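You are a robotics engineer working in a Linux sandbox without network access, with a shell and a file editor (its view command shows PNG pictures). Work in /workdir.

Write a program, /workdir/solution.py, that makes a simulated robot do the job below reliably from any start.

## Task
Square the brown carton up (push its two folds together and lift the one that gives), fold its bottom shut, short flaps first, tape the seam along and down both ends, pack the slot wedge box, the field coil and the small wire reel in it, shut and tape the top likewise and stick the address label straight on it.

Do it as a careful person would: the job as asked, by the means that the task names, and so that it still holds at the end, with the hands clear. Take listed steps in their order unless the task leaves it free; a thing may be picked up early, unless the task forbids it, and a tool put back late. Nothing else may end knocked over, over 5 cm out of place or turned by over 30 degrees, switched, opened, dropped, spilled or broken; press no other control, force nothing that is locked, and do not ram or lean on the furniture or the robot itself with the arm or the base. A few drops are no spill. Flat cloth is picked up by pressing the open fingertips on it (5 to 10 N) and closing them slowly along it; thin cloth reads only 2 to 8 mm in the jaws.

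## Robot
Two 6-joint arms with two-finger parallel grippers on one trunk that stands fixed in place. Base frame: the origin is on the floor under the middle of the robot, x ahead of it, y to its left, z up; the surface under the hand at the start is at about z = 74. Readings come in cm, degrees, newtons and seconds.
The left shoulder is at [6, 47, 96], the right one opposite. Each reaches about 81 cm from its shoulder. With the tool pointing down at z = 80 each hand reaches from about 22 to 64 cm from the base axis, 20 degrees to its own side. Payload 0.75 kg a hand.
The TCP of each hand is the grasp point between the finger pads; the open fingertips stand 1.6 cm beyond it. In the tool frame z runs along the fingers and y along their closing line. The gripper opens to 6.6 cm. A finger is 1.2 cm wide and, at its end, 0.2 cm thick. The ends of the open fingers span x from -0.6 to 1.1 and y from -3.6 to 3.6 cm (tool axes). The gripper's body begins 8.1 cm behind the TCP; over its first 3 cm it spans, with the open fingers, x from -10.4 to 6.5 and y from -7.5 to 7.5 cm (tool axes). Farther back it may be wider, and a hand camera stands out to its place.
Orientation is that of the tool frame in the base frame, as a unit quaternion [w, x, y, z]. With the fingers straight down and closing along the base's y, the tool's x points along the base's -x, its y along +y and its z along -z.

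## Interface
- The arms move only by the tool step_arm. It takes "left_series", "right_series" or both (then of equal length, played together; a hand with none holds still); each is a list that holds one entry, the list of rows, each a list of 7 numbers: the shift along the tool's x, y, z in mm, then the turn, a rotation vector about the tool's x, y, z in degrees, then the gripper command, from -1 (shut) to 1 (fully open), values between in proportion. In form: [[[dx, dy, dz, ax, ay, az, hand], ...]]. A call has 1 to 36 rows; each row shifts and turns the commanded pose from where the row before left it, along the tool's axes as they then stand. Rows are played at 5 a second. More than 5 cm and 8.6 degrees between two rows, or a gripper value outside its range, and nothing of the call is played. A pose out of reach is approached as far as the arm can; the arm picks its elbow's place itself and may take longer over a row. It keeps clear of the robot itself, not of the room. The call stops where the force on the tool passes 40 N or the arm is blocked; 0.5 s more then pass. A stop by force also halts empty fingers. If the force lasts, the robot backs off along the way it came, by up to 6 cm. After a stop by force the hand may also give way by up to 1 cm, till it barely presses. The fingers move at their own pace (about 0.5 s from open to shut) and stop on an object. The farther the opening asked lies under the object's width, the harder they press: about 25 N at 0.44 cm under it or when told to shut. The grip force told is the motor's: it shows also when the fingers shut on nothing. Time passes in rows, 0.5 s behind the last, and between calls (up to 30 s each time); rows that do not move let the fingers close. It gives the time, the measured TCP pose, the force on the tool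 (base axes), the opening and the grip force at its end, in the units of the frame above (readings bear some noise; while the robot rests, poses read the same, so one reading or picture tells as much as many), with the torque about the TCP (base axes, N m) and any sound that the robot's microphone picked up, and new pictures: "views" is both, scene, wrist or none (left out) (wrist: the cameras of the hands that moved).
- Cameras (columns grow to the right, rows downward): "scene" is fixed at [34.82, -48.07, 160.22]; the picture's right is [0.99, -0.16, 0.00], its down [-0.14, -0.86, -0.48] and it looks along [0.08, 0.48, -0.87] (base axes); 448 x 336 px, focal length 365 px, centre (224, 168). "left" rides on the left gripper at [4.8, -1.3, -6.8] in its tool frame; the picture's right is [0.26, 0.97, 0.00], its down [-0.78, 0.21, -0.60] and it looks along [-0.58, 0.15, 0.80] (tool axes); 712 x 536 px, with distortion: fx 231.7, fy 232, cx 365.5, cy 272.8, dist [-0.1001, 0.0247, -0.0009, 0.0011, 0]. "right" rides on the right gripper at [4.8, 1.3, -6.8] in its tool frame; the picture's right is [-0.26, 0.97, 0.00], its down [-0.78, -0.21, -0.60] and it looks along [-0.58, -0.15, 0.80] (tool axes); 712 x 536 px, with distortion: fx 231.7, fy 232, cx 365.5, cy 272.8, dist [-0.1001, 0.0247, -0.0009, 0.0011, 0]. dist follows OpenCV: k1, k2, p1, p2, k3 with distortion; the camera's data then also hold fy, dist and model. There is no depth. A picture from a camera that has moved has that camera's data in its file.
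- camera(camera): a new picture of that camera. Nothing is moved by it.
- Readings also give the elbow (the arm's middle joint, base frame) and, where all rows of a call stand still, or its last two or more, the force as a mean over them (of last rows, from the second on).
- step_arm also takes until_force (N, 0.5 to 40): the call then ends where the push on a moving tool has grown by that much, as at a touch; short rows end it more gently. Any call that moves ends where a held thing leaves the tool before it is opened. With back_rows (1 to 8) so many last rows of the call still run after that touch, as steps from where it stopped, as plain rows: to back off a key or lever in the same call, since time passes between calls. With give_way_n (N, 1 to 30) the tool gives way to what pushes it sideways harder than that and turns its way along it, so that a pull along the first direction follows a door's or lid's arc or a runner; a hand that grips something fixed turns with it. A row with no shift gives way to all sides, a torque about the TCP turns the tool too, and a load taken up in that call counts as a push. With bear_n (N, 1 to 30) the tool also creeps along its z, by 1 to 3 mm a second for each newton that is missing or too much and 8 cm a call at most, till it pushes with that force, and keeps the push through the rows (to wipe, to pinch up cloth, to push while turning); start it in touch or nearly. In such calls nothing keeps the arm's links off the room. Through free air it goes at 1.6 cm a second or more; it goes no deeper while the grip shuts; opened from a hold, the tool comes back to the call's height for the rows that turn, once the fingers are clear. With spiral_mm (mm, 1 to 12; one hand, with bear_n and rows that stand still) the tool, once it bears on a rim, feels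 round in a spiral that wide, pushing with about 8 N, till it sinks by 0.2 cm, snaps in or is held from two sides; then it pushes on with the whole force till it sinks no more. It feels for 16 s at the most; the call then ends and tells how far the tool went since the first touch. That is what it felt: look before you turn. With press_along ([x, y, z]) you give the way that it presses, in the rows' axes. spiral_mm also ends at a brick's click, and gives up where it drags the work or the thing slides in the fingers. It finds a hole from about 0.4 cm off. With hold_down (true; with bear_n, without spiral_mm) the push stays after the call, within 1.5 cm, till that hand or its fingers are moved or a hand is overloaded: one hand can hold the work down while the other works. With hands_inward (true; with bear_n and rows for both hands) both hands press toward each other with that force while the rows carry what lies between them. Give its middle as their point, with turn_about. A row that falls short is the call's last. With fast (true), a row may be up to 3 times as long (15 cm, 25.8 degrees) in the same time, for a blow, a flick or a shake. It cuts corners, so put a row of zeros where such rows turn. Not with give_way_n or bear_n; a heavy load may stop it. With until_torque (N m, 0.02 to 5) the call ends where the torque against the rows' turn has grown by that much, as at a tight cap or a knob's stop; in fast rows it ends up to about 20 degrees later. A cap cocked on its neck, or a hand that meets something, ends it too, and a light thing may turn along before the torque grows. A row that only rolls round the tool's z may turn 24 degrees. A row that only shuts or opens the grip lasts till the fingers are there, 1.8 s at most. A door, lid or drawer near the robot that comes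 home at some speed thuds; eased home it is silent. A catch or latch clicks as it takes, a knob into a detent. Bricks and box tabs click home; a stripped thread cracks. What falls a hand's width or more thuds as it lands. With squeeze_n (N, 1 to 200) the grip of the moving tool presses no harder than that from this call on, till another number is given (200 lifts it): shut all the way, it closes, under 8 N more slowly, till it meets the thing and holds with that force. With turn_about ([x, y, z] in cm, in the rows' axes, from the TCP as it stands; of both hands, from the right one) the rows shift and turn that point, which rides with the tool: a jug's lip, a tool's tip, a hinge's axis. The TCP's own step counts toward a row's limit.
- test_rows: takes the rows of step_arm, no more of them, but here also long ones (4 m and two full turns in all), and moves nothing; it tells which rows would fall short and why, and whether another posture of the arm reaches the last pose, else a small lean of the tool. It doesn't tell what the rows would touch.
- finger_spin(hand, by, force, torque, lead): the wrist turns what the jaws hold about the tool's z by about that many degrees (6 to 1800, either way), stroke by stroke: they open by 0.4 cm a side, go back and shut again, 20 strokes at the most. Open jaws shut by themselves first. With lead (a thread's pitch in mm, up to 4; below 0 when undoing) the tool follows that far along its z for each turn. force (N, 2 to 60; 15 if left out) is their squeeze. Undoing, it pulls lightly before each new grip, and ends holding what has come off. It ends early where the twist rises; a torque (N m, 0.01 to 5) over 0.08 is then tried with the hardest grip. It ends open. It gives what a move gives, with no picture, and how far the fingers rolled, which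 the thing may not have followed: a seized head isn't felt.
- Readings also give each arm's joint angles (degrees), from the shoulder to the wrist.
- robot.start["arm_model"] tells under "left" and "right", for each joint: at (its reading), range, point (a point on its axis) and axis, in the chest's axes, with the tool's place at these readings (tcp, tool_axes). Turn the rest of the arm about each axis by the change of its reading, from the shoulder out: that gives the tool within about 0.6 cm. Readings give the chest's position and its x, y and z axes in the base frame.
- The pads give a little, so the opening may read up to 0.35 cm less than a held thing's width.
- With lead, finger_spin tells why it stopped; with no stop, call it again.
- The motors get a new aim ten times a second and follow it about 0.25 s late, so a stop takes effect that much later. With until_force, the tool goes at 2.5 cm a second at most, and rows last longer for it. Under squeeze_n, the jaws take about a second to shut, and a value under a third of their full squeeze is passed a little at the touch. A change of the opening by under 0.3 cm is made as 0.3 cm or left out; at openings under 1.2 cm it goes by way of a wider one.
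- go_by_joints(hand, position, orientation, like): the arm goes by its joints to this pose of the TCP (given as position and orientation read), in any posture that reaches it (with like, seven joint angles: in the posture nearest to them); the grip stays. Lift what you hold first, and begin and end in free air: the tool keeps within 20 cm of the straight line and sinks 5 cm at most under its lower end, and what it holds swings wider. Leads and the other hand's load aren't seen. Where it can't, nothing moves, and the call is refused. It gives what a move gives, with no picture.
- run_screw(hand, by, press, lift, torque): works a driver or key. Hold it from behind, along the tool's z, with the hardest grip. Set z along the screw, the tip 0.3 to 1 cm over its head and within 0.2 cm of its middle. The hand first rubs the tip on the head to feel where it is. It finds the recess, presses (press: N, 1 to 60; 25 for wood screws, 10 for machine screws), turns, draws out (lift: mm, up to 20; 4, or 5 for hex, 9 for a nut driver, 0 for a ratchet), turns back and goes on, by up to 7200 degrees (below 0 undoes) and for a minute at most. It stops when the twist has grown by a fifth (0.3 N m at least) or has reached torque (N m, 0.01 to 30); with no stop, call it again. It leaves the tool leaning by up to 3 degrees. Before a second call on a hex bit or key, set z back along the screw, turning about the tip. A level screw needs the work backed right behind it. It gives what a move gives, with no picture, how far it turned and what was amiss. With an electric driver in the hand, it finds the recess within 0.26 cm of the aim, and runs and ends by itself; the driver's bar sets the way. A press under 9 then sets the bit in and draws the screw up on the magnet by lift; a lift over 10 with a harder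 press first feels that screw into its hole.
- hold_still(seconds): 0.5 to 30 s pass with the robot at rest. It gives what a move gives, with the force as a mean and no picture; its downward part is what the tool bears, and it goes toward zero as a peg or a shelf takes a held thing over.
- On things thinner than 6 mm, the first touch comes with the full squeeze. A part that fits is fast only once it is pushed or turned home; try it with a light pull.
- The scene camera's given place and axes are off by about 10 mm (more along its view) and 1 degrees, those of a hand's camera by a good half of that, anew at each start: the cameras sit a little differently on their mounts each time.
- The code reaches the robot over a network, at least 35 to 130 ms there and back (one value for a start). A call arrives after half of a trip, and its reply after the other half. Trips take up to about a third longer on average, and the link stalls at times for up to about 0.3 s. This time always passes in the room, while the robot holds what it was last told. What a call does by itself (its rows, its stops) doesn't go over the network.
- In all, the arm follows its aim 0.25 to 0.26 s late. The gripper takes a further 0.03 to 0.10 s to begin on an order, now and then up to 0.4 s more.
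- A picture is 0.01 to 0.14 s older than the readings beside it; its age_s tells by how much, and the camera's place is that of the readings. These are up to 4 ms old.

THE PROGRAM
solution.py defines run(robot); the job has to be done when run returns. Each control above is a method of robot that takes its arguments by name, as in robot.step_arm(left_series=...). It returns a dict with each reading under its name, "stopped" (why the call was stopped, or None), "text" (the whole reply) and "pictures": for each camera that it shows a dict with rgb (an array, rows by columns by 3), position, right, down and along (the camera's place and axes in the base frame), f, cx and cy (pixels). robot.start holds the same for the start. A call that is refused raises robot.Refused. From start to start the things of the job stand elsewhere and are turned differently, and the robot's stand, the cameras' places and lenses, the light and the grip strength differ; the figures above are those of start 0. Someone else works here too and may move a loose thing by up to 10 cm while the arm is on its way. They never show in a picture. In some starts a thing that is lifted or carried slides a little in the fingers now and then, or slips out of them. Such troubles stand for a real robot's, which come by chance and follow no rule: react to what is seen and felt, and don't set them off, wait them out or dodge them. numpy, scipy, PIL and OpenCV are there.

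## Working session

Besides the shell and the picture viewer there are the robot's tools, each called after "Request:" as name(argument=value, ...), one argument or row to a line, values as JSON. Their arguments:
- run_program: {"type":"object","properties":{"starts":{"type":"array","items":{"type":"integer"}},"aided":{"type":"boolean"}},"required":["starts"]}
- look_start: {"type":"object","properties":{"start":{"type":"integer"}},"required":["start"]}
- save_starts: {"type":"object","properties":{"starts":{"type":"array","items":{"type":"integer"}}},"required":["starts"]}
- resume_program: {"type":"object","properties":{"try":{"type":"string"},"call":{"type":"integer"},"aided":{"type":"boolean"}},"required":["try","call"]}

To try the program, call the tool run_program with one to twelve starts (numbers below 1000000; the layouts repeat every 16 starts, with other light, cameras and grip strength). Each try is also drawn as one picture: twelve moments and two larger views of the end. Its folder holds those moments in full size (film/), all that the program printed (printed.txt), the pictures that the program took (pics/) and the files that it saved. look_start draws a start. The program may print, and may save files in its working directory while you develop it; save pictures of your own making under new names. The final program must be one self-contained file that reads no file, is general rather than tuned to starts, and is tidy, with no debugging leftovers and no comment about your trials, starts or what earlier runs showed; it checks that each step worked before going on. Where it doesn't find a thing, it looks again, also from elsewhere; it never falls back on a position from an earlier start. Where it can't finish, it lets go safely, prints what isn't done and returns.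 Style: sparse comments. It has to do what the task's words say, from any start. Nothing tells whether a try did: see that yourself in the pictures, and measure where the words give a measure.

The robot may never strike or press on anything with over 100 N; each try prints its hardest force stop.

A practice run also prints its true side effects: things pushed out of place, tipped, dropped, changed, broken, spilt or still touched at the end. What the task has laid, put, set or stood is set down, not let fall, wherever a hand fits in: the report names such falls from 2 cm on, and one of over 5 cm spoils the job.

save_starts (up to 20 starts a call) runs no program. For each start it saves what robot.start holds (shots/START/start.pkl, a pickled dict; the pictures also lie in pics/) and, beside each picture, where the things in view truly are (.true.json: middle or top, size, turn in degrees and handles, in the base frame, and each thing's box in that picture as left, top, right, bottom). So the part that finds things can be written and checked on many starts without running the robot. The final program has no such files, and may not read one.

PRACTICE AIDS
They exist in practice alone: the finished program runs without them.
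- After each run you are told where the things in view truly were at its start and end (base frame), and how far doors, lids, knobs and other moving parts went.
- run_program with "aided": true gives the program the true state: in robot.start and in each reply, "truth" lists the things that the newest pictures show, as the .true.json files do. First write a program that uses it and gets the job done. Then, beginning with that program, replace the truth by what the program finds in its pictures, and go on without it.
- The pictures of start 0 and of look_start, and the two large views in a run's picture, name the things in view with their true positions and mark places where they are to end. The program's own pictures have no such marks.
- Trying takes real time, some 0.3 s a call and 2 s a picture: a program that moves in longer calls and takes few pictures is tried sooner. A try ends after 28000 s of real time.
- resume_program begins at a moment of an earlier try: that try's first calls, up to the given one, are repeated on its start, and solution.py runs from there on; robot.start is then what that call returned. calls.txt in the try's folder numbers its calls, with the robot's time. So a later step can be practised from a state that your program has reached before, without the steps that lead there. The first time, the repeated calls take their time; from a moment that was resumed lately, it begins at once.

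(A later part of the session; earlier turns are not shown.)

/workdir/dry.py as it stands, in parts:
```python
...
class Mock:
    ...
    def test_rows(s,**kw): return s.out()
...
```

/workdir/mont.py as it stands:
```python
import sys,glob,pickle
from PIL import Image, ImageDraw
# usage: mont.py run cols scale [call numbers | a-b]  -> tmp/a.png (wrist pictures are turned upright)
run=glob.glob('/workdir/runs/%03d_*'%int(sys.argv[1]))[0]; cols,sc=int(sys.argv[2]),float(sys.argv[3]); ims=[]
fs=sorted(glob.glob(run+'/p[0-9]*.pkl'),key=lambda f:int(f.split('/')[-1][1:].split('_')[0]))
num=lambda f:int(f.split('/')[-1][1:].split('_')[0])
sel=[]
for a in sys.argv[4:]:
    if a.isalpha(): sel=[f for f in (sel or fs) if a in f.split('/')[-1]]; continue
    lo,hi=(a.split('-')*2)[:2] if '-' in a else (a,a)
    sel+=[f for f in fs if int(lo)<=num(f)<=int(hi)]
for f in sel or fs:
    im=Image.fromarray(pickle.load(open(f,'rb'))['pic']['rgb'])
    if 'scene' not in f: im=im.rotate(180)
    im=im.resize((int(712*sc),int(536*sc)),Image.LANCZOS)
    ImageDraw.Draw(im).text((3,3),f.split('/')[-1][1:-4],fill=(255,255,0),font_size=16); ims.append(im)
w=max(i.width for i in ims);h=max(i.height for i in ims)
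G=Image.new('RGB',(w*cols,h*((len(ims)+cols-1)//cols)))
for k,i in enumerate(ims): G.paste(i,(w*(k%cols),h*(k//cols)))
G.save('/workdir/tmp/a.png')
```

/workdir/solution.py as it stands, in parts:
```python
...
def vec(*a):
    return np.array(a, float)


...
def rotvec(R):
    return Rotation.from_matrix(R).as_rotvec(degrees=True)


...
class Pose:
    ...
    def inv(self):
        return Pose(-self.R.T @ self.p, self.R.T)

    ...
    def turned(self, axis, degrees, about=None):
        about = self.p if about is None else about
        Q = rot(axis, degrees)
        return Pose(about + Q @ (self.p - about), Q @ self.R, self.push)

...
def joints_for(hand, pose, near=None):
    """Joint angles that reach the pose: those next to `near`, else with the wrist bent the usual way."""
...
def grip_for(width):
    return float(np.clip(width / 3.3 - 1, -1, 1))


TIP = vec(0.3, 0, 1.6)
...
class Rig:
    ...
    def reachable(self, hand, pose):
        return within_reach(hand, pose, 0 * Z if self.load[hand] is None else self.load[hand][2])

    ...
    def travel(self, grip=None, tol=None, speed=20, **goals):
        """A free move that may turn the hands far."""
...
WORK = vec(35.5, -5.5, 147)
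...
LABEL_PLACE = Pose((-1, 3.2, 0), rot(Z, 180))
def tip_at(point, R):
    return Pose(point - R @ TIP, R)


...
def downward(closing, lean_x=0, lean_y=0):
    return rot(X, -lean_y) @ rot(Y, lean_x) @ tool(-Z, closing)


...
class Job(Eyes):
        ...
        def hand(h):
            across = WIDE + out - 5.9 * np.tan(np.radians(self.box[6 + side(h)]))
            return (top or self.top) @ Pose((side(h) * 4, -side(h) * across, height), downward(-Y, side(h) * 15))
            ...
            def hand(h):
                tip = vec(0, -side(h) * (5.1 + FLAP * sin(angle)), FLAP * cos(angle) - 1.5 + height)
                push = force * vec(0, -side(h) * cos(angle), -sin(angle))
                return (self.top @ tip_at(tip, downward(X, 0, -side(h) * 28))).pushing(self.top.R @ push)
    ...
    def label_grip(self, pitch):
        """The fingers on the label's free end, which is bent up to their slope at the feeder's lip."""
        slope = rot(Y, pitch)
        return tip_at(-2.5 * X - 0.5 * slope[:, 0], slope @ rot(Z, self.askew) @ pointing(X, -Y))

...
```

```bash
cd /workdir; cat harness.py; cat exp_full.py; cat e083.py; cat dry.py; cat assemble.py; cat off.py; cat lg.sh; cat stub.py
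```

```text
"""Runs job steps with logging and checkpoints."""
from dev import *
from job import *
import traceback
DRY='dry' in sys.argv[0]
def overlay(s,model,v):
    im=np.ascontiguousarray(s.rgb.copy())
    for faces,col,hid in model(v):
        L=Outline(s,faces,.6)
        if not len(L.t): continue
        sh,f,seen=L.match(s,col,.45,hid)
        for u,a,b in zip(L.uv,f,seen): cv2.circle(im,(int(round(u[0])),int(round(u[1]))),1,(0,255,0) if a else (255,0,0) if b else (0,128,255),-1)
    return im if im.shape[1]<700 else im[::-1,::-1]
class Dev(Job):
    def note(s,text,*cams):
        for c in cams or ('scene',): s.shot(c)
        T=s.robot.fresh; c=T.get('brown carton') or {}
        print('   ~',text,'#%d'%s.robot.n,s.robot.angles(),'lag',*[f1(s.aim(h).p-s.at(h).p) for h in HANDS],s.extra(text),flush=True)
    def extra(s,text):
        T=s.robot.fresh
        if s.load['right'] is not None and 'blue tape gun' in T:
            t=T['blue tape gun']; G=s.at('right')@s.held.inv(); c=vec(*t['centre']); a=G.R@vec(-9.4,-1.67,0); b=vec(*t['handles'][0])-c
            R=from_rotvec(np.degrees(np.cross(unit(a),unit(b))))@G.R; B=s.true_top()
            return 'ROLLER read %s true %s tq %.1f'%(f1(s.top.inv()@(G@ROLLER)),f1(B.inv()@(c+R@ROLLER)),np.dot(s.last['right_wrist_torque'],B.R[:,1]))
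        if text in('release','packed'): return 'GOODS '+' '.join('%s %s/%.0f'%(k[:5],f1(s.true_top().inv()@vec(*t['centre'])+10.3*Z),t['tilt']) for k,t in T.items() if k[:2] in('sl','fi','sm'))
        if 'address label' in T and text in('peeled','aligned','pressed','reared','done'):
            t=T['address label']; B=s.true_top(); return 'LABEL %s yaw %.0f tilt %.0f z %s'%(f1(B.inv()@vec(*t['centre'])),wrap(t['yaw']+90-heading(B.R[:,0]),180),t['tilt'],t.get('foot_top_z'))
        return ''
    def true_top(s):
        T=s.robot.truth
        if 'left wall' not in T or 'right wall' not in T: return s.top
        l,r=vec(*T['left wall']['centre']),vec(*T['right wall']['centre']); c=(l+r)/2; a=s.box[2]+wrap(heading(l-r)-s.box[2],180)
        return Pose((c[0],c[1],s.top.p[2]),rot(Z,a))
    def shot(s,camera,pic=None):
        sh=super().shot(camera,pic); sh.n=s.robot.n; sh.cam=camera
        if pic is None: pickle.dump(dict(errors=s.errors,white=s.white),open('e%03d.pkl'%sh.n,'wb'))
        return sh
    def true_of(s,fit):
        T=s.robot.truth; v=fit.values
        if len(v)==8 and 'left wall' in T: B=s.true_top(); return 'TRUE %s %s'%(f1([*B.p[:2],heading(B.R[:,0])%360]),s.robot.angles().split('|')[0])
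        if len(v)==3 or (len(v)==4 and v[3] in (0,1)):
            k=min(T,key=lambda k: np.hypot(*(vec(*T[k]['centre'][:2])-v[:2])) if 'centre' in T[k] and 'yaw' in T[k] else 99,default=None)
            if k: return 'TRUE %s %s %.0f'%(k[:9],f1(T[k]['centre'][:2]),T[k]['yaw'])
        if len(v)==4 and 'left wall' in T and 'right wall' in T:
            l,r=vec(*T['left wall']['centre']),vec(*T['right wall']['centre']); return 'TRUE mid %s %.0f %s'%(f1((l+r)/2),90+wrap(heading(l-r)-90,180),s.robot.angles().split('|')[0])
        return ''
    def report(s,fit,model):
        name=getattr(model,'__name__','?').replace('<lambda>','box')
        print('   FIT',name,[x.n for x in fit.shots],f1(fit.values),'grade %.2f'%fit.grade,fit.grades.tolist(),'surprise %.0f'%fit.surprise,s.true_of(fit),flush=True)
        if not DRY:
            ims=[cv2.resize(np.ascontiguousarray(overlay(x,model,fit.values)),(534,402),interpolation=cv2.INTER_AREA) for x in fit.shots]
            cv2.imwrite('fit%03d_%s.jpg'%(s.robot.n,name),np.hstack(ims)[...,::-1])
class Dry(Dev):
    def survey(s):
        Dev.survey(s); import json; T={}
        for d in glob.glob('/workdir/shots/*'):
            if int(d.split('/')[-1])%16==int(sys.argv[1])%16: T.update({t['name']:t for c in ('scene','left','right') for t in json.load(open(d+f'/pics/000_{c}.true.json'))['things']})
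        at=lambda k,a=0: vec(*T[k]['centre'][:2],T[k]['yaw']+a)
        s.feeder=at('address label',90); s.board=at('packing board',90)
        if 'blue tape gun' in T: s.gun=s.gun_home=at('blue tape gun')
        s.goods={k:np.r_[at(k[4:]),0] for k in s.goods}
    def see_gun_in_hand(s): s.hold_gun((offset(vec(0,0,0,0,float(os.environ.get('PIV',0)),0))@GRIP.inv()).inv())
    def peel_label(s):
        import job; F=job.Fit
        job.Fit=lambda *a,**k: type('F',(),dict(grade=1,values=np.zeros(6)))
        try: return Dev.peel_label(s)
        finally: job.Fit=F
    def see_box(s,*f,**k): pass
    def moved(s,*a): return False
    def pinched(s): return True
    def taped(s): Dev.taped(s); return True
    def in_carton(s,*a): Dev.in_carton(s,*a); return True
    def width(s,h): return {'take_gun':2.2,'gun_lost':2.2,'release':3,'take':4.5,'fold_short_flaps':1,'pack_one':4,'holding':4,'carry':4}.get(sys._getframe(1).f_code.co_name,Dev.width(s,h))
    def note(s,*a): pass
    def learn_mount(s,*a): pass
    def report(s,*a): pass
    def find(s,shots,model,guess,*a,**k): g=np.atleast_2d(np.array(guess,float)); return g[len(g)*3//4].copy()
def drive(robot,steps,resume=None,cls=None):
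    cls=cls or Dev
    if not DRY: sys.stdout=open('log.txt','w')
    if DRY: cls=type('D',(Dry,cls),{}) if cls is not Dev else Dry
    if resume is None: spy=Spy(robot); job=cls(spy)
    else:
        d=pickle.load(open(glob.glob('/workdir/runs/%s*/ck_%s.pkl'%resume)[0],'rb'))
        spy=Spy(robot,d['n']); job=cls.__new__(cls); job.__dict__.update(d['rig']); job.robot=spy; job.heard=[]; spy.truth={**d['truth'],**spy.truth}
        if DRY: robot.load(job.last); robot.n=spy.n; robot.P=dict(job.wanted); job.asked=dict(job.wanted); print('resume at call',spy.n,file=sys.stderr)
    for name in steps:
        tag=name+('2' if job.lower and name!='turn_over' else '')
        print('>>',tag,flush=True); t=time.process_time()
        try: getattr(job,name)()
        except (Failed,robot.Refused) as e:
            print('FAILED',name,e,traceback.format_exc().split('\n')[-7:-1] if DRY else '',file=sys.stderr if DRY else sys.stdout); break
        print('   cpu %.1f'%(time.process_time()-t),end=' '); ck(job,tag)
    sys.stdout.flush(); return job
from harness import *
ALL=['survey','make_room','square_up','stand_up','set_in_place','fold','tape','turn_over','stand_up','pack','fold','tape','label']
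def run(robot): drive(robot, ALL)
from harness import *
class E(Dev):
    @property
    def top(s): return Pose((39.5,-4.5,75.25),rot(Z,147))
    def true_top(s): return s.top
    def peel_label(self):
        self.k=k=int(abs(self.robot.start['left_position'][0]*100+self.robot.start['right_position'][1]*100))
        self.h=h=(-0.3,-0.3,0.5)[k%3]; self.order=(k//3)%3; print('VARIANT h',h,'order',self.order)
        def grip():
            turn = np.clip(-5 - 0.4 * self.feeder[2], -18, 0)
            return placed(self.feeder, LABEL_HEIGHT) @ self.label_grip(51, turn, 1.7)+h*Z
        def see():
            self.feeder = self.look("the label", ["right"], LABEL_HEIGHT, feeder, self.feeder, (3, 3, 10), 11, cell=0.7)
        for attempt in attempts("the label could not be taken", 2):
            self.overlook(vec(*self.feeder[:2], LABEL_HEIGHT - 6), ["right"], 70)
            see()
            self.approach(lambda: dict(right=grip().back(3) + 8 * Z), see, grip_for(3.6+max(h,0)*1.6))
            self.go(right=grip().back(3), tol=0.3)
            self.go(right=grip(), speed=4)
            self.note("pinch", "right")
            self.move(right=-1, rest=3)
            self.note("shut", "right")
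            peeling = grip() - placed(self.feeder).R[:, 0]
            self.go(right=[peeling + 2.5 * Z, peeling + 6 * Z, grip() + 14 * Z], speed=6)
            laid = self.top @ LABEL_PLACE
            self.overlook(laid.p+4*Z, ["left"], -50)
            self.travel(right=laid @ self.label_grip(35) + 11 * Z)
            seen = self.see_label_in_hand()
            if seen is not None: return seen
    def label(self):
        def dab(along, height, force=0, across=0):
            return (self.top @ tip_at(LABEL_PLACE.p + (along, across, height), downward(X, 12, -28))).pushing(-force * Z)
        seen, laid = self.peel_label(), self.top @ LABEL_PLACE
        end = seen @ vec(-3.4, 0, 0)
        hand = self.at("right").turned(Z, wrap(heading(laid.R[:, 0]) - heading(seen.R[:, 0])), end) + (laid @ vec(-3.4, 0, 0) - end)
        self.go(right=hand + 8 * Z, tol=0.3)
        self.move(right=hand + 0.8 * Z, speed=4)
        self.travel(left=dab(-1.8, 9), grip=grip_for(2.5))
        self.go(left=dab(-1.8, 3), tol=0.3)
        self.move(left=[dab(-1.8, 0.3, 3), dab(-1.8, 0, 12)], speed=4)
        self.note("pressed", "scene", "left")
        self.move(right=grip_for(1.4), rest=2)
        tip, back = hand @ TIP, self.top.R[:, 0]
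        def out(cm,pitch,up=.8,yaw=0,roll=0,w=1.4):
            p=hand.turned(hand.R[:,2],roll,tip).turned(laid.R[:, 1], pitch, tip).turned(Z,yaw,tip) + cm * back + up * Z
            n=p.R[:,1]*np.sign(p.R[2,1])
            return (p+n*(w-1.4)/2,grip_for(w))
        def free(tag):
            lag=(self.aim('right')@TIP-self.at('right')@TIP)@back
            self.note('done','scene','right'); print('LAG',tag,'%.2f'%lag,'w %.2f'%self.width('right')); return lag<.7
        self.move(right=[out(1,1),out(2.2,2.5),out(3.5,4)], speed=3)
        ok=free('slide')
        if not ok:
            self.move(right=out(.3,0),speed=4)
            self.go(left=[dab(-1.8,2),dab(-4,2,0,-6)]); self.move(left=[dab(-4,0.3,3,-6),dab(-4,0,14,-6)],speed=4)
            ways=dict(pitch=[out(.3,0,w=2),out(.5,15,w=3),out(.8,30,w=3),out(2,35,w=3),out(3.5,35,w=3)],
                      yaw=[out(.8,0,yaw=0),out(1,0,yaw=25),out(2,0,yaw=25),out(3.5,0,yaw=15)],
                      roll=[out(.8,0,w=2),out(1,0,roll=25,up=1,w=2),out(1.5,0,roll=-25,up=1,w=2),out(3.5,0,w=2)])
            for name in (list(ways)*2)[self.order:][:3]:
                self.move(right=ways[name],speed=3,spin=20)
                ok=free(name)
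                if ok: break
                self.move(right=out(.3,0),speed=4)
        if not ok:
            self.move(right=out(.3,10),speed=4)
            for cm in (3,4,5,6,7):
                self.move(right=out(cm,10),speed=3)
                if free('pull%d'%cm): break
        self.go(left=dab(-4,6,0,-8)); self.go(right=self.aim('right')+8*Z); self.note('done','scene','left')
def run(robot): drive(robot,['survey','make_room','label'],cls=E)
"""Offline dry run of exp.py on ideal kinematics: python3 dry.py START"""
import sys, os, json, pickle, io, contextlib, traceback
sys.path.insert(0,'/workdir')
import dev, core
from core import *
class Mock:
    class Refused(Exception): pass
    def __init__(s,i):
        s.start=pickle.load(open(f'/workdir/shots/{i}/start.pkl','rb')); T={}
        for c in ('scene','left','right'):
            for t in json.load(open(f'/workdir/shots/{i}/pics/000_{c}.true.json'))['things']: T[t['name']]=t
        s.start['truth']=list(T.values()); s.r=dict(s.start); s.r['text']=''; s.pics=s.r.pop('pictures'); s.n=0; s.rows=0
        s.load(s.start)
    def load(s,r):
        s.r.update({k:v for k,v in r.items() if k not in('pictures','text')}); s.P={};s.q={}
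        for h in HANDS:
            w,x,y,z=r[h+'_orientation']; s.P[h]=Pose(r[h+'_position'],Rotation.from_quat([x,y,z,w]).as_matrix()); s.q[h]=np.delete(r[h+'_joint angles'],2)
    def out(s):
        s.n+=1; s.r['stopped']=None
        for h in HANDS:
            x,y,z,w=Rotation.from_matrix(s.P[h].R).as_quat(); s.r[h+'_position']=list(s.P[h].p); s.r[h+'_orientation']=[w,x,y,z]; s.r[h+'_joint angles']=list(np.insert(s.q[h],2,0))
        return dict(s.r)
    def step_arm(s,**kw):
        for h in HANDS:
            worst=(99,); jump=0; low=99
            for row in kw.get(h+'_series',[[]])[0]:
                assert np.linalg.norm(row[:3])<=50.01 and np.linalg.norm(row[3:6])<=8.6
                s.P[h]=s.P[h]@Pose(vec(*row[:3])/10,from_rotvec(row[3:6])); q=joints_for(h,s.P[h],s.q[h]); m=joint_room(q)
                if m<worst[0]: worst=(m,s.P[h].p,q)
                if q is not None: jump=max(jump,abs(q-s.q[h]).max()); s.q[h]=q; low=min(low,q[1])
                s.r[h+'_gripper_width']=3.3*(row[6]+1) if row[6]>-1 else 4
            if worst[0]<4 or jump>22 or low<(-12 if h=='left' else -26): print('DRY call',s.n+1,h,'room/pos/q',*worst,'jump %.0f q2 %.0f'%(jump,low),file=sys.stderr)
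        s.rows+=max(len(kw.get(h+'_series',[[]])[0]) for h in HANDS)
        return s.out()
    def go_by_joints(s,hand,position,orientation,like=None):
        w,x,y,z=orientation; s.P[hand]=Pose(position,Rotation.from_quat([x,y,z,w]).as_matrix())
        q=joints_for(hand,s.P[hand],s.q[hand] if like is None else np.delete(like,2))
        if joint_room(q)<3: print('DRY jump',hand,q,file=sys.stderr)
        if q is not None: s.q[hand]=q
        return s.out()
    def hold_still(s,**kw): return s.out()
    def test_rows(s,**kw): return s.out()
    def camera(s,camera): s.n+=1; return dict(text='',pictures={camera:s.pics[camera]},truth=s.start['truth'])
if __name__=='__main__':
    os.makedirs('/workdir/tmp/dry',exist_ok=True); os.chdir('/workdir/tmp/dry')
    core.STICTION*=0; core.SAG*=0
    m=Mock(int(sys.argv[1]))
    import exp
    with contextlib.redirect_stdout(io.StringIO() if len(sys.argv)<3 else sys.stdout): exp.run(m)
    print('dry ok: calls',m.n,'rows',m.rows)
"""Builds solution.py from core.py, vis.py and job.py."""
import re, sys
core, vis, job = (open('/workdir/%s.py' % n).read() for n in ('core', 'vis', 'job'))
head = '''"""Squares a flat carton up, shuts and tapes its bottom, packs it, shuts and tapes its top and labels it.

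Lengths are in cm, angles in degrees and forces in N; poses are in the base frame.
"""
import re
from copy import copy
from itertools import product

import cv2
import numpy as np
from scipy.linalg import block_diag
from scipy.spatial.transform import Rotation

'''
core = core[core.index('HANDS = '):]
vis = '# ' + '-' * 64 + ' seeing\n\n' + vis[vis.index('TABLE, LABEL_HEIGHT'):]
job = '# ' + '-' * 64 + ' the job\n\n' + job[job.index('EYE = '):]
body = '\n\n\n'.join(p.strip('\n') for p in (core, vis, job)) + '\n'
body = re.sub(r'\n\n    def (note|report)\(self[^\n]*\n        pass', '', body)
body = re.sub(r'\n +self\.(note|report)\([^\n]*', '', body)
tail = '''

def run(robot):
    job = Job(robot)
    stages = [("find the things", job.survey),
              ("square the carton up", job.make_room, job.square_up, job.stand_up),
              ("fold the bottom shut", job.fold),
              ("tape the bottom", job.tape),
              ("turn the carton over", job.turn_over, job.stand_up),
              ("pack the goods", job.pack),
              ("fold the top shut", job.fold),
              ("tape the top", job.tape),
              ("stick the label on", job.label)]
    for i, (what, *steps) in enumerate(stages):
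        try:
            for step in steps:
                step()
        except Exception as trouble:
            print(f"Stopped because {trouble}. Not done: " + ", ".join(stage[0] for stage in stages[i:]) + ".")
            try:
                job.let_go()
            except Exception as more:
                print(f"The hands are not clear because {more}.")
            return
        print("Done:", what)
'''
out = head + body + tail
assert 'note(' not in out and 'report(' not in out
open(sys.argv[1] if len(sys.argv) > 1 else '/workdir/solution.py', 'w').write(out); compile(out, 'solution', 'exec'); print(out.count('\n'), 'lines')
"""offline access to a run's shots"""
from harness import *
def folder(run,st=None): return glob.glob('/workdir/runs/%03d_start%s'%(run,'*' if st is None else st))[0]
def load(run,st,n,errors=None):
    d=folder(run,st); f=glob.glob(d+'/p%03d_*.pkl'%n)[0]; cam=f.split('_')[-1][:-4]; p=pickle.load(open(f,'rb')); e=pickle.load(open(d+'/e%03d.pkl'%n,'rb'))
    j=Job.__new__(Job); j.last=p['read']; j.errors=errors or e['errors']; j.white=e['white']
    s=j.shot(cam,p['pic']); s.cam=cam; s.n=n; s.job=j; s.truth={t['name'].replace('brown carton ',''):t for t in p['read'].get('truth',[])}; return s
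def state(run,st,name):
    d=pickle.load(open(folder(run,st)+'/ck_%s.pkl'%name,'rb')); j=Job.__new__(Job); j.__dict__.update(d['rig']); j.truth=d['truth']; return j
def over(S,model,v,cols=3,sc=.75): show([cv2.resize(np.ascontiguousarray(overlay(s,model,v)),(int(712*sc),int(536*sc)),interpolation=cv2.INTER_AREA) for s in S],cols)
def film(run,st,ns,cols=4,w=400):
    ims=[]
    for n in ns:
        f=glob.glob(folder(run,st)+'/p%03d_*.pkl'%n)[0]; im=pickle.load(open(f,'rb'))['pic']['rgb']; im=im if im.shape[1]<700 else im[::-1,::-1]
        im=cv2.resize(np.ascontiguousarray(im),(w,w*3//4),interpolation=cv2.INTER_AREA); cv2.putText(im,str(n),(4,16),0,.55,(255,255,0),2); ims.append(im)
    show(ims,cols)
def pics(run,st,lo,hi,cams='scene left right',cols=5,w=400):
    ims=[]
    for f in sorted(glob.glob(folder(run,st)+'/pics/*.png')):
        n,c=os.path.basename(f)[:-4].split('_')
        if lo<=int(n)<=hi and c in cams:
            im=cv2.imread(f)[...,::-1]; im=im if im.shape[1]<700 else im[::-1,::-1]
            im=cv2.resize(np.ascontiguousarray(im),(w,w*3//4),interpolation=cv2.INTER_AREA); cv2.putText(im,n+c[0],(4,16),0,.55,(255,255,0),2); ims.append(im)
    show(ims,cols)
#!/bin/bash
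# lg.sh RUN [pattern] [width]
for d in /workdir/runs/$1_start*; do echo "=== $(basename $d)"; grep -E "${2:-~|FIT|FAILED|stopped|Error}" $d/log.txt | cut -c1-${3:-170}; done
import sys; sys.path.insert(0,'/workdir')
from exp import run
```

```bash
cd /workdir; ls runs/088_start68 | head -20; tail -45 runs/088_start68/calls.txt | cut -c1-260; grep -l "would meet" runs/*/calls.txt | wc -l
```

```text
calls.txt
film
film.png
pics
printed.txt
solution.py
310 511.0 s step_arm
311 511.1 s camera
312 511.2 s camera
313 511.4 s camera
314 513.4 s step_arm
315 518.9 s step_arm
316 519.0 s camera
317 519.1 s camera
318 524.8 s step_arm
319 525.0 s camera
320 525.1 s camera
321 526.6 s step_arm
322 527.4 s step_arm
323 529.0 s step_arm
324 531.7 s step_arm
325 535.1 s step_arm
326 536.2 s step_arm
327 543.9 s step_arm
328 546.9 s step_arm
329 547.0 s camera
330 547.2 s camera
331 548.1 s step_arm
332 550.3 s step_arm
333 555.8 s step_arm
334 557.2 s step_arm
335 558.9 s step_arm
336 560.3 s step_arm
337 562.2 s step_arm
338 563.4 s step_arm
339 566.3 s step_arm
340 567.1 s step_arm
341 567.9 s step_arm
342 569.8 s step_arm
343 571.0 s step_arm
344 571.9 s step_arm
345 572.7 s step_arm
346 573.9 s step_arm
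347 575.0 s step_arm
348 575.8 s step_arm
349 576.7 s step_arm
350 577.5 s step_arm
351 583.0 s step_arm
352 583.1 s camera
353 583.2 s camera
354 588.8 s step_arm
0
```

```bash
cd /workdir; cat dev.py | head -80; ls runs/087_start53 | grep -v "^[pe][0-9]" | head -40
```

```text
"""Development harness: logging, checkpoints."""
import sys, os, pickle, time, glob
sys.path.insert(0, '/workdir')
import numpy as np
from core import *
np.set_printoptions(precision=1, suppress=True, linewidth=200)
STD = ('stops so far','clock','left_','right_','chest','right joints','left joints')
def f1(v): return '[' + ' '.join('%.1f' % x for x in v) + ']'

class Spy:
    def __init__(s, robot, n0=0):
        s._r = robot; s.n = n0; s.start = robot.start; s.Refused = robot.Refused; s.rig = None; s.truth = {}
        s.quiet = False; s.npic = 0; s.log = []
        s._truth(robot.start)
    def _truth(s, r):
        s.fresh = {t['name'].replace('brown carton ', ''): t for t in r.get('truth', [])}
        s.truth.update(s.fresh)
    def __getattr__(s, name):
        fn = getattr(s._r, name)
        def w(**kw):
            r = fn(**kw); s.n += 1
            s.reads = {**s.__dict__.get('reads', {}), **{k: v for k, v in r.items() if k not in ('pictures', 'text')}}
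            if r.get('pictures'):
                s._truth(r)
                for c, p in r['pictures'].items():
                    pickle.dump(dict(pic=p, read=s.reads), open('p%03d_%s.pkl' % (s.n, c), 'wb'))
            hs = [h for h in HANDS if h + '_series' in kw or kw.get('hand') == h]
            extra = [l for l in r['text'].split('\n') if not l.startswith(STD)]
            out = '#%d %s t=%s' % (s.n, name.replace('step_arm', 'mv'), r.get('clock'))
            if name == 'camera': out += ' ' + kw['camera']; extra = []
            for h in hs:
                out += ' | %s%s F[%.0f %.0f %.0f] w%.1f' % (h[0].upper(), f1(r[h + '_position']), *r[h + '_wrist_force'], r[h + '_gripper_width'])
            extra = [e[:150] for e in extra if not e.startswith('pictures')]
            if (not s.quiet and name != 'camera') or extra: print(out, *extra, flush=True)
            return r
        return w
    def angles(s):
        return ' '.join('%s=%.4g' % (''.join(w[0] if i else w[:2] for i, w in enumerate(k.split())), t['now']) for k, t in sorted(s.fresh.items()) if 'now' in t and abs(t['now']) > 2.5 and (abs(t['now'] - 90) > 2.7 or 'top' in k)) + ' | ' + ' '.join('%s %s yaw %.0f tilt %.0f' % (k[-6:], f1(t['centre']), t['yaw'], t['tilt']) for k, t in s.fresh.items() if k in ('brown carton', 'blue tape gun'))

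def begin(robot, resume=None):
    """resume=(run folder prefix, checkpoint name)"""
    if resume is None:
        spy = Spy(robot); rig = Rig(spy); rig.mem = {}
    else:
        d = pickle.load(open(glob.glob('/workdir/runs/%s*/ck_%s.pkl' % resume)[0], 'rb'))
        spy = Spy(robot, d['n']); rig = Rig.__new__(Rig); rig.__dict__.update(d['rig']); rig.robot = spy
        rig.__dict__.setdefault('load',{h:None for h in HANDS})
        spy.truth = {**d['truth'], **spy.truth}
    return rig, spy

def ck(rig, name):
    d = {k: v for k, v in rig.__dict__.items() if k != 'robot'}
    d['last'] = {k: v for k, v in d['last'].items() if k != 'pictures'}
    pickle.dump(dict(n=rig.robot.n, rig=d, truth=rig.robot.truth), open('ck_%s.pkl' % name, 'wb'))
    print('== checkpoint', name, 'call', rig.robot.n, flush=True)

def err(rig, h):
    a, m = rig.aim[h], rig.at(h)
    return '%s err %s %s q %s' % (h, f1(m.p - a.p), f1(rotvec(m.R @ a.R.T)), np.round(rig.joints(h)))

def look(rig, *cams):
    for c in cams or ('scene',): rig.picture(c)
    print('   #%d' % rig.robot.n, rig.robot.angles(), flush=True)

def loadpic(run, n):
    f = glob.glob('/workdir/runs/%03d_*/p%03d_*.pkl' % (run, n))[0]
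    d = pickle.load(open(f, 'rb')); return View(d['pic']), d['read']
def readpose(r, h):
    w, x, y, z = r[h + '_orientation']; return Pose(r[h + '_position'], Rotation.from_quat([x, y, z, w]).as_matrix())
def plane(view, o, a, b, ra, rb, sc, gamma=1, step=2):
    """picture resampled on the plane o + a*s + b*t, with a grid"""
    S, T = np.meshgrid(np.arange(ra[0], ra[1], 1 / sc), np.arange(rb[0], rb[1], 1 / sc))
    im = view.sample(o + S[..., None] * a + T[..., None] * b)
    im = np.ascontiguousarray((255 * (im / 255.) ** gamma).astype(np.uint8))
    ov = im.copy()
    for s in range(int(np.ceil(ra[0] / step)) * step, int(ra[1]), step):
        x = int((s - ra[0]) * sc); cv2.line(ov, (x, 0), (x, 9999), (0, 255, 0), 1); cv2.putText(im, str(s), (x + 2, 12), 0, .4, (255, 255, 0))
    for t in range(int(np.ceil(rb[0] / step)) * step, int(rb[1]), step):
        y = int((t - rb[0]) * sc); cv2.line(ov, (0, y), (9999, y), (0, 255, 0), 1); cv2.putText(im, str(t), (0, y - 2), 0, .4, (255, 255, 0))
    return np.where(ov.sum(2, keepdims=True) == 255, (im * .7 + ov * .3), im).astype(np.uint8)
calls.txt
ck_fold.pkl
ck_fold2.pkl
ck_make_room.pkl
ck_pack2.pkl
ck_set_in_place.pkl
ck_square_up.pkl
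ck_stand_up.pkl
ck_stand_up2.pkl
ck_survey.pkl
ck_tape.pkl
ck_tape2.pkl
ck_turn_over.pkl
film
film.png
fit004_flat_carton.jpg
fit008_board.jpg
fit008_box.jpg
fit008_feeder.jpg
fit008_flat_carton.jpg
fit008_lying_gun.jpg
fit012_flat_carton.jpg
fit020_flat_carton.jpg
fit046_box.jpg
fit051_box.jpg
fit062_box.jpg
fit070_box.jpg
fit074_box.jpg
fit088_box.jpg
fit096_box.jpg
fit099_lying_gun.jpg
fit111_box.jpg
fit148_lying_gun.jpg
fit153_box.jpg
fit159_box.jpg
fit170_box.jpg
fit175_box.jpg
fit186_box.jpg
fit194_box.jpg
fit202_box.jpg
```

```bash
cd /workdir; grep -h -E "would meet" runs/*/log.txt | cut -c1-330 | tail -20; echo; for d in runs/087_start*; do echo "== $d"; sed -n '/>> label/,$p' $d/log.txt | grep -A12 "~ pressed" | cut -c1-250; done | head -80
```

```text
#388 mv t=545.7 | R[31.3 -5.8 86.5] F[1 10 -0] w3.0 right hand out of reach, approached as far as the arm can: row 1 (row 1: the arm would meet the other arm; short by 2.9 cm and 4.0 degrees)
#389 mv t=546.4 | R[31.3 -5.8 86.5] F[1 10 -0] w3.0 right hand out of reach, approached as far as the arm can: row 1 (row 1: the arm would meet the other arm; short by 2.5 cm and 3.0 degrees)
#391 mv t=549.1 | L[37.3 -7.1 87.9] F[24 -24 -2] w2.5 left hand out of reach, approached as far as the arm can: row 2 (row 2: the arm would meet the other arm; short by 1.0 cm and 2.0 degrees)
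#392 mv t=549.9 | L[37.2 -7.1 87.9] F[24 -23 -2] w2.5 left hand out of reach, approached as far as the arm can: row 1 (row 1: the arm would meet the other arm; short by 1.3 cm and 2.0 degrees)
#393 mv t=550.6 | L[37.2 -7.1 87.9] F[24 -21 -2] w2.5 left hand out of reach, approached as far as the arm can: row 1 (row 1: the arm would meet the other arm; short by 1.3 cm and 2.0 degrees)
#394 mv t=551.4 | L[37.2 -7.1 87.9] F[23 -22 -2] w2.5 left hand out of reach, approached as far as the arm can: row 1 (row 1: the arm would meet the other arm; short by 2.0 cm and 1.0 degrees)
#395 mv t=552.2 | L[37.2 -7.1 87.9] F[23 -20 -2] w2.5 left hand out of reach, approached as far as the arm can: row 1 (row 1: the arm would meet the other arm; short by 1.3 cm and 2.0 degrees)
#396 mv t=552.9 | L[37.1 -7.0 87.9] F[25 -24 -0] w2.5 left hand out of reach, approached as far as the arm can: row 1 (row 1: the arm would meet the other arm; short by 1.0 cm and 1.0 degrees)
#397 mv t=553.7 | L[36.2 -6.5 87.6] F[27 -20 -10] w2.5 left hand out of reach, approached as far as the arm can: row 1 (row 1: the arm would meet the other arm; short by 1.6 cm and 1.0 degrees)
#398 mv t=554.4 | L[36.2 -6.5 87.6] F[22 -17 -13] w2.5 left hand out of reach, approached as far as the arm can: row 1 (row 1: the arm would meet the other arm; short by 2.8 cm and 1.0 degrees)
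#399 mv t=555.2 | L[36.2 -6.5 87.7] F[24 -20 -11] w2.5 left hand out of reach, approached as far as the arm can: row 1 (row 1: the arm would meet the other arm; short by 0.9 cm and 7.0 degrees)
#404 mv t=556.2 | L[36.2 -6.5 87.7] F[24 -19 -13] w2.5 left hand out of reach, approached as far as the arm can: row 1 (row 1: the arm would meet the other arm; short by 2.3 cm and 4.0 degrees)
#402 mv t=566.4 | R[31.9 -6.3 86.8] F[6 14 -1] w3.0 right hand out of reach, approached as far as the arm can: row 10 (row 10: the arm would meet the other arm; short by 0.1 cm and 4.0 degrees)
#405 mv t=567.3 | R[31.9 -6.3 86.8] F[5 13 -1] w3.0 right hand out of reach, approached as far as the arm can: row 1 (row 1: the arm would meet the other arm; short by 2.9 cm and 5.0 degrees)
#406 mv t=568.1 | R[31.9 -6.3 86.8] F[7 14 -2] w3.0 right hand out of reach, approached as far as the arm can: row 1 (row 1: the arm would meet the other arm; short by 2.5 cm and 4.0 degrees)
#411 mv t=573.1 | L[35.4 -7.4 86.6] F[9 -1 9] w2.4 left hand out of reach, approached as far as the arm can: row 2 (row 2: the arm would meet the other arm; short by 0.7 cm and 0.0 degrees)
#412 mv t=573.9 | L[35.3 -7.4 86.5] F[10 -2 7] w2.3 left hand out of reach, approached as far as the arm can: row 1 (row 1: the arm would meet the other arm; short by 1.6 cm and 1.0 degrees)
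#413 mv t=574.7 | L[35.3 -7.4 86.5] F[10 -2 8] w2.3 left hand out of reach, approached as far as the arm can: row 1 (row 1: the arm would meet the other arm; short by 0.8 cm and 0.0 degrees)
#414 mv t=575.4 | L[35.3 -7.4 86.5] F[10 -2 7] w2.3 left hand out of reach, approached as far as the arm can: row 1 (row 1: the arm would meet the other arm; short by 3.2 cm and 1.0 degrees)
#415 mv t=576.2 | L[35.3 -7.4 86.5] F[10 -1 7] w2.3 left hand out of reach, approached as far as the arm can: row 1 (row 1: the arm would meet the other arm; short by 3.4 cm and 1.0 degrees)

== runs/087_start52
   ~ pressed #381 batf=90.1 frtf=90.3 letf=90.2 ritf=90.5 | carton [39.2 -0.2 79.2] yaw -34 tilt 90 pe gun [58.0 -40.8 76.9] yaw 106 tilt 0 lag [-0.1 0.0 -0.7] [0.1 -0.1 -0.2] LABEL [-0.8 3.2 0.8] yaw 1 tilt 0 z [84.5, 86.0]
#382 mv t=546.1 | L[40.4 -12.7 88.7] F[-14 18 0] w2.5
#383 mv t=546.8 | L[40.4 -13.0 89.4] F[-14 19 -1] w2.5
#384 mv t=548.7 | L[40.3 -13.0 87.3] F[-8 12 21] w2.5
#385 mv t=549.9 | R[31.2 -6.0 87.4] F[-2 -7 6] w1.3
#386 mv t=552.6 | R[32.2 -7.3 87.5] F[5 15 -4] w3.0 right hand out of reach, approached as far as the arm can: row 11 (row 11: the arm would meet the other arm; short by 0.1 cm and 4.0 degrees)
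   ~ reared #388 batf=90.3 frtf=90.3 letf=90.2 ritf=90.5 | carton [39.2 -0.2 79.2] yaw -34 tilt 90 pe gun [58.0 -40.8 76.9] yaw 106 tilt 0 lag [-0.0 0.1 -0.6] [0.0 0.0 0.0] LABEL [-0.7 3.2 0.8] yaw 1 tilt 9 z [84.4, 86.0]
#389 mv t=553.6 | R[32.2 -7.3 87.5] F[4 15 -4] w3.0 right hand out of reach, approached as far as the arm can: row 1 (row 1: the arm would meet the other arm; short by 2.7 cm and 3.0 degrees)
#390 mv t=554.3 | R[32.2 -7.3 87.5] F[5 15 -3] w3.0 right hand out of reach, approached as far as the arm can: row 1 (row 1: the arm would meet the other arm; short by 2.5 cm and 3.0 degrees)
#391 mv t=556.1 | L[35.9 -9.2 89.0] F[16 -21 -2] w2.4
#392 mv t=556.9 | L[35.5 -9.0 88.9] F[16 -21 -4] w2.4
#393 mv t=557.6 | L[35.3 -8.9 89.0] F[17 -21 -3] w2.4
#394 mv t=558.4 | L[35.3 -9.0 89.0] F[12 -10 -0] w2.4
== runs/087_start53
   ~ pressed #368 batf=90.1 frtf=90.3 letf=90.5 ritf=90.5 | carton [39.0 0.6 79.2] yaw -32 tilt 90 pe gun [56.8 -38.4 76.9] yaw 90 tilt 0 lag [-0.2 0.0 -0.9] [-0.0 0.0 0.1] LABEL [0.6 3.2 1.2] yaw 15 tilt 13 z [84.5, 86.7]
#369 mv t=533.5 | L[40.9 -11.3 88.5] F[-16 19 -0] w2.5
#370 mv t=535.3 | L[41.0 -11.5 86.8] F[-3 6 22] w2.5
#371 mv t=536.5 | R[28.9 -6.3 86.5] F[-1 -4 4] w1.4 right hand out of reach, approached as far as the arm can: row 1 (row 1: the arm would meet the robot's body; short by 0.5 cm and 1.0 degrees)
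#372 mv t=540.3 | R[27.5 -5.6 87.0] F[-3 -11 0] w3.0
   ~ reared #374 batf=90.3 frtf=90.3 letf=90.5 ritf=90.5 | carton [39.0 0.5 79.2] yaw -32 tilt 90 pe gun [56.8 -38.4 76.9] yaw 90 tilt 0 lag [-0.4 -0.0 -0.7] [-0.1 0.0 -0.0] LABEL [0.8 3.3 0.1] yaw 15 tilt 1 z [84.4, 84.6]
#375 mv t=542.7 | R[21.4 -13.4 94.9] F[3 10 -2] w3.0
#376 mv t=545.7 | R[31.8 -30.3 102.9] F[-2 -1 -6] w3.0
#377 mv t=547.4 | L[34.9 -8.2 88.0] F[13 -16 -4] w2.5
#378 mv t=548.2 | L[35.1 -7.9 88.2] F[14 -17 -3] w2.5
#379 mv t=549.5 | L[35.1 -7.9 86.8] F[-0 2 16] w2.5
#380 mv t=550.9 | L[32.4 -6.4 88.4] F[11 -14 -3] w2.5
#381 mv t=552.5 | L[32.4 -6.2 86.7] F[-2 4 16] w2.6
== runs/087_start54
== runs/087_start55
   ~ pressed #391 batf=90.2 frtf=90.5 letf=97.5 ritf=94.7 | carton [39.0 0.6 79.2] yaw -32 tilt 90 pe gun [56.4 -39.0 76.9] yaw 87 tilt 0 lag [0.0 -0.0 -0.9] [0.1 -0.1 -0.4] LABEL [-0.8 3.3 0.8] yaw 1 tilt 0 z [84.4, 85.9]
#392 mv t=565.3 | L[40.4 -11.6 87.6] F[-15 17 0] w2.5
#393 mv t=567.1 | L[40.4 -11.5 85.8] F[-14 21 24] w2.5
#394 mv t=568.1 | R[30.0 -6.3 85.7] F[-2 -6 5] w1.3
#395 mv t=571.3 | R[30.2 -6.2 86.7] F[6 15 -3] w3.1 right hand out of reach, approached as far as the arm can: row 13 (row 13: the arm would meet the other arm; short by 0.5 cm and 2.0 degrees)
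   ~ reared #397 batf=90.4 frtf=90.4 letf=97.4 ritf=94.7 | carton [39.0 0.6 79.2] yaw -32 tilt 90 pe gun [56.4 -39.0 76.9] yaw 87 tilt 0 lag [-0.2 -0.2 -0.9] [0.0 0.0 0.0] LABEL [-0.6 3.3 0.2] yaw 1 tilt 0 z [84.4, 84.8]
#398 mv t=573.7 | R[22.2 -13.4 95.3] F[3 8 -2] w3.0
#399 mv t=576.7 | R[32.3 -29.7 103.5] F[1 1 -6] w3.0
#400 mv t=578.5 | L[34.1 -8.0 86.8] F[11 -16 -4] w2.5
#401 mv t=579.3 | L[34.5 -7.8 87.2] F[6 -7 -6] w2.5
#402 mv t=580.7 | L[34.5 -8.0 86.0] F[1 0 18] w2.5
#403 mv t=582.1 | L[31.7 -6.4 87.6] F[10 -15 -4] w2.5
#404 mv t=583.6 | L[31.7 -6.2 85.9] F[1 -0 18] w2.5
== runs/087_start57
   ~ pressed #433 batf=90.1 frtf=90.3 ritf=90.4 | carton [39.6 0.6 79.2] yaw -33 tilt 90 pe gun [54.5 -37.2 76.9] yaw 89 tilt 0 lag [0.0 0.0 -0.8] [-0.1 -0.0 -0.2] LABEL [0.4 3.2 1.0] yaw 16 tilt 8 z [84.5, 86.4]
#434 mv t=658.5 | L[40.5 -12.1 87.7] F[-14 19 0] w2.5
#435 mv t=660.3 | L[40.4 -12.2 85.9] F[7 -4 23] w2.6
#436 mv t=661.7 | R[30.2 -6.1 86.7] F[0 -4 4] w1.3
#437 mv t=664.9 | R[30.6 -6.5 87.2] F[4 11 -4] w3.0 right hand out of reach, approached as far as the arm can: row 13 (row 13: the arm would meet the other arm; short by 0.5 cm and 3.0 degrees)
   ~ reared #439 batf=90.3 frtf=90.3 letf=90.1 ritf=90.3 | carton [39.6 0.6 79.2] yaw -33 tilt 90 pe gun [54.5 -37.2 76.9] yaw 89 tilt 0 lag [-0.2 -0.1 -0.7] [0.0 0.0 0.0] LABEL [0.5 3.2 0.9] yaw 16 tilt 10 z [84.4, 86.2]
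#440 mv t=666.0 | R[30.6 -6.5 87.2] F[3 11 -4] w3.0 right hand out of reach, approached as far as the arm can: row 1 (row 1: the arm would meet the other arm; short by 2.9 cm and 2.0 degrees)
#441 mv t=666.8 | R[30.6 -6.5 87.3] F[3 10 -4] w3.0 right hand out of reach, approached as far as the arm can: row 1 (row 1: the arm would meet the other arm; short by 2.7 cm and 4.0 degrees)
#442 mv t=668.6 | L[35.1 -8.1 87.1] F[15 -21 -4] w2.4
#443 mv t=669.6 | L[35.0 -8.1 87.5] F[5 -3 -8] w2.4
#444 mv t=670.4 | L[35.1 -8.1 87.6] F[18 -18 -5] w2.4
#445 mv t=671.2 | L[34.9 -8.1 87.6] F[10 -7 -5] w2.4
#446 mv t=672.6 | L[34.8 -8.4 86.1] F[5 2 6] w2.4 left hand out of reach, approached as far as the arm can: row 4 (row 4: the arm would meet the other arm; short by 0.6 cm and 1.0 degrees)
== runs/087_start59
   ~ pressed #377 batf=90.2 frtf=90.4 letf=92.4 ritf=91.4 | carton [40.3 0.1 79.2] yaw -34 tilt 90 pe gun [55.9 -35.6 76.9] yaw 89 tilt 0 lag [-0.2 0.1 -0.9] [-0.0 0.2 0.1] LABEL [0.5 2.4 1.2] yaw 18 tilt 15 z [84.4, 86.8]
#378 mv t=561.4 | L[41.2 -13.1 88.0] F[-14 17 0] w2.6
#379 mv t=562.2 | L[40.4 -13.3 87.4] F[4 -4 2] w2.6
#380 mv t=563.0 | L[40.6 -13.1 86.7] F[4 -5 -5] w2.6
#381 mv t=563.9 | L[40.8 -13.3 88.5] F[5 -6 -3] w2.6
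#382 mv t=565.9 | L[40.9 -13.2 86.0] F[10 -12 22] w2.5
#383 mv t=567.1 | R[30.2 -6.0 86.5] F[0 -3 2] w1.4
#384 mv t=570.9 | R[28.9 -5.1 87.8] F[-3 -12 0] w3.0
   ~ reared #386 batf=90.4 frtf=90.3 letf=92.4 ritf=91.3 | carton [40.3 0.1 79.2] yaw -34 tilt 90 pe gun [55.9 -35.6 76.9] yaw 89 tilt 0 lag [-0.2 0.0 -0.9] [-0.2 0.1 -0.1] LABEL [0.8 2.5 0.1] yaw 17 tilt 0 z [84.4, 84.5]
#387 mv t=573.3 | R[22.4 -12.7 95.8] F[3 11 -2] w3.0
#388 mv t=576.3 | R[32.5 -30.1 102.8] F[-7 -5 -6] w3.0
#389 mv t=578.1 | L[34.8 -9.2 87.3] F[12 -16 -4] w2.6
#390 mv t=578.9 | L[35.3 -9.4 88.2] F[-9 10 0] w2.6
== runs/087_start61
   ~ pressed #404 batf=90.2 frtf=90.3 letf=91.2 ritf=90.4 | carton [40.0 0.3 79.2] yaw -33 tilt 90 pe gun [54.6 -36.9 76.9] yaw 87 tilt 0 lag [-0.1 0.0 -1.2] [-0.0 0.1 -0.1] LABEL [-1.1 2.9 0.9] yaw 4 tilt 2 z [84.5, 86.1]
#405 mv t=568.8 | L[41.1 -12.2 88.2] F[-14 16 0] w2.5
#406 mv t=570.5 | L[41.2 -12.1 86.7] F[10 -11 24] w2.5
#407 mv t=571.7 | R[30.7 -6.7 84.8] F[1 -8 5] w1.3
#408 mv t=575.5 | R[29.0 -4.8 86.7] F[-4 -10 -1] w3.0
   ~ reared #410 batf=90.4 frtf=90.3 letf=91.2 ritf=90.6 | carton [40.0 0.3 79.2] yaw -33 tilt 90 pe gun [54.6 -36.9 76.9] yaw 87 tilt 0 lag [-0.3 -0.0 -1.0] [-0.0 -0.1 -0.0] LABEL [-1.0 2.9 0.1] yaw 4 tilt 1 z [84.4, 84.6]
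#411 mv t=577.8 | R[22.6 -12.2 94.7] F[5 12 -1] w3.0
#412 mv t=580.8 | R[32.2 -29.9 103.3] F[0 1 -5] w3.0
```

```bash
cd /workdir; cat > e089.py <<'EOF'
from harness import *
def run(robot):
    sys.stdout=open('log.txt','w')
    j=Job(robot); j.box=np.r_[WORK,0,90,90,90,90]; j.lower=90; j.askew=0
    top=j.top; laid=top@LABEL_PLACE
    def hold(x,y,lx,ly,closing=X): return j.reachable('left',top@tip_at(vec(x,y,0),downward(closing,lx,ly)))
    def right(back,pitch,askew):
        j.askew=askew; hand=laid@j.label_grip(-9)
        return hand.turned(laid.R[:,1],pitch,hand@TIP)+back*top.R[:,0]+1.3*Z
    j.travel(right=right(0,20,0)+6*Z,left=hold(-3,-9,0,-35)+12*Z,grip=grip_for(3))
    def rows(h,poses):
        poses=[j.asked[h]]+poses
        return [[[float(v) for v in (*(10*d.p),*rotvec(d.R),grip_for(3))] for d in [a.inv()@b for a,b in zip(poses,poses[1:])]]]
    for cand in [(-7.8,3.2,13,-36,X),(-7.8,0,13,-36,X),(-7.8,-3.5,0,-36,X),(-7.8,-5.5,0,-36,X),(-4,-5.5,0,-36,X),(-4,-5.5,0,-45,X),(0,-5.5,0,-45,X),(-7.8,-5.5,0,-45,X),(-4,-5.5,-10,-45,X),
                 (-4,-5.5,0,-36,-X),(-7.8,-5.5,0,-36,-Y),(-4,-5.5,0,-36,-Y),(-4,-5.5,0,-36,Y),(-4,3.2,13,-36,X),(-4,3.2,13,-45,X)]:
        L=hold(*cand); print('CAND',cand[:4],cand[4],'q',joints_for('left',L),'z in carton',top.R.T@L.R[:,2])
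        for askew in (0,-20):
            for pitch in (0,45,60):
                backs=np.arange(4 if pitch else 0,-12.1,-.5)[:33]
                R=[right(backs[0],pitch,askew)+3*Z]*1+[right(backs[0],pitch,askew)]*2+[right(b,pitch,askew) for b in backs]
                Ls=[L+10*Z,L+10*Z]+[L]*(len(R)-2)
                try: t=robot.test_rows(left_series=rows('left',Ls),right_series=rows('right',R))['text']
                except Exception as e: t='EXC '+str(e)
                m=re.findall(r'rows? (\d+)',t)
                print('   askew',askew,'pitch',pitch,'first back',backs[max(int(m[0])-4,0)] if m else None,'|',t.replace('\n',' / ')[:230],flush=True)
EOF
cp e089.py exp.py; cp stub.py solution.py
```

```text
(no output)
```

Request:
run_program(
  starts=[0],
)

```text
start 0: the program ran to its end; ended at 15 s after 91 calls; force stops 0; side effects: none; picture: runs/089_start0/film.png
truly, at the start (base frame, cm): brown carton middle [41.8, 6.2, 74.2], turned -72.0 degrees; slot wedge box middle [42.2, 31.7, 76.1], turned -101.0 degrees; brown carton inside top [37.5, 4.9, 81.8], turned -72.0 degrees; field coil middle [51.9, 34.7, 76.2], turned -101.0 degrees; small wire reel middle [50.1, 25.1, 76.5], turned -101.0 degrees; address label middle [34.2, -33.2, 81.5], turned -80.0 degrees; brown carton back bottom flap middle [38.0, -10.8, 75.1], turned to 0.0 degrees (shut 90.0, open 0.0); packing board middle [46.9, 30.8, 74.3], turned -101.0 degrees; brown carton back wall middle [46.4, -8.0, 75.1], turned to 178.0 degrees (shut 90.0, open 0.0); brown carton front bottom flap middle [33.3, 3.5, 74.2], turned to 0.0 degrees (shut 90.0, open 0.0); brown carton left top flap middle [48.9, 11.8, 74.8], turned to 0.0 degrees (shut 90.0, open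 0.0); brown carton left bottom flap middle [32.8, 6.5, 74.8], turned to 0.0 degrees (shut 90.0, open 0.0); brown carton left wall middle [40.8, 9.1, 74.8], turned to 2.0 degrees (shut 90.0, open 0.0); brown carton front top flap middle [50.2, 9.0, 74.2], turned to 0.0 degrees (shut 90.0, open 0.0); brown carton back top flap middle [54.9, -5.2, 75.1], turned to 0.0 degrees (shut 90.0, open 0.0); label feeder middle [37.4, -32.7, 77.7], turned -80.0 degrees
truly, at the end (base frame, cm): brown carton middle [41.8, 6.2, 74.2], turned -72.0 degrees; slot wedge box middle [42.2, 31.7, 76.1], turned -101.0 degrees; brown carton inside top [37.5, 4.9, 81.8], turned -72.0 degrees; field coil middle [51.9, 34.7, 76.2], turned -101.0 degrees; small wire reel middle [50.1, 25.1, 76.5], turned -101.0 degrees; address label middle [34.2, -33.2, 81.5], turned -80.0 degrees; brown carton back bottom flap middle [38.0, -10.8, 75.1], turned to 0.0 degrees (shut 90.0, open 0.0); brown carton right bottom flap middle [39.3, -13.5, 74.4], turned to -0.0 degrees (shut 90.0, open 0.0); brown carton front bottom flap middle [33.3, 3.5, 74.2], turned to 0.0 degrees (shut 90.0, open 0.0); brown carton left bottom flap middle [32.8, 6.5, 74.8], turned to 0.0 degrees (shut 90.0, open 0.0); brown carton back wall middle [46.4, -8.0, 75.1], turned to 178.0 degrees (shut 90.0, open 0.0); brown carton left wall middle [40.8, 9.1, 74.8], turned to 2.0 degrees (shut 90.0, open 0.0); brown carton front top flap middle [50.2, 9.0, 74.2], turned to 0.0 degrees (shut 90.0, open 0.0); brown carton left top flap middle [48.9, 11.8, 74.8], turned to 0.0 degrees (shut 90.0, open 0.0); brown carton back top flap middle [54.9, -5.2, 75.1], turned to 0.0 degrees (shut 90.0, open 0.0); label feeder middle [37.4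, -32.7, 77.7], turned -80.0 degrees
truly, parts that move: brown carton back bottom flap turns from 90 (shut) to 0 (open) degrees: 0 at the start, 0 to 0 on the way, 0 at the end; brown carton back wall turns from 90 (shut) to 0 (open) degrees: 178 at the start, 178 to 178 on the way, 178 at the end; brown carton front bottom flap turns from 90 (shut) to 0 (open) degrees: 0 at the start, 0 to 0 on the way, 0 at the end; brown carton left top flap turns from 90 (shut) to 0 (open) degrees: 0 at the start, 0 to 0 on the way, 0 at the end; brown carton left bottom flap turns from 90 (shut) to 0 (open) degrees: 0 at the start, 0 to 0 on the way, 0 at the end; brown carton left wall turns from 90 (shut) to 0 (open) degrees: 2 at the start, 2 to 2 on the way, 2 at the end; brown carton front top flap turns from 90 (shut) to 0 (open) degrees: 0 at the start, 0 to 0 on the way, 0 at the end; brown carton back top flap turns from 90 (shut) to 0 (open) degrees: 0 at the start, 0 to 0 on the way, 0 at the end
```

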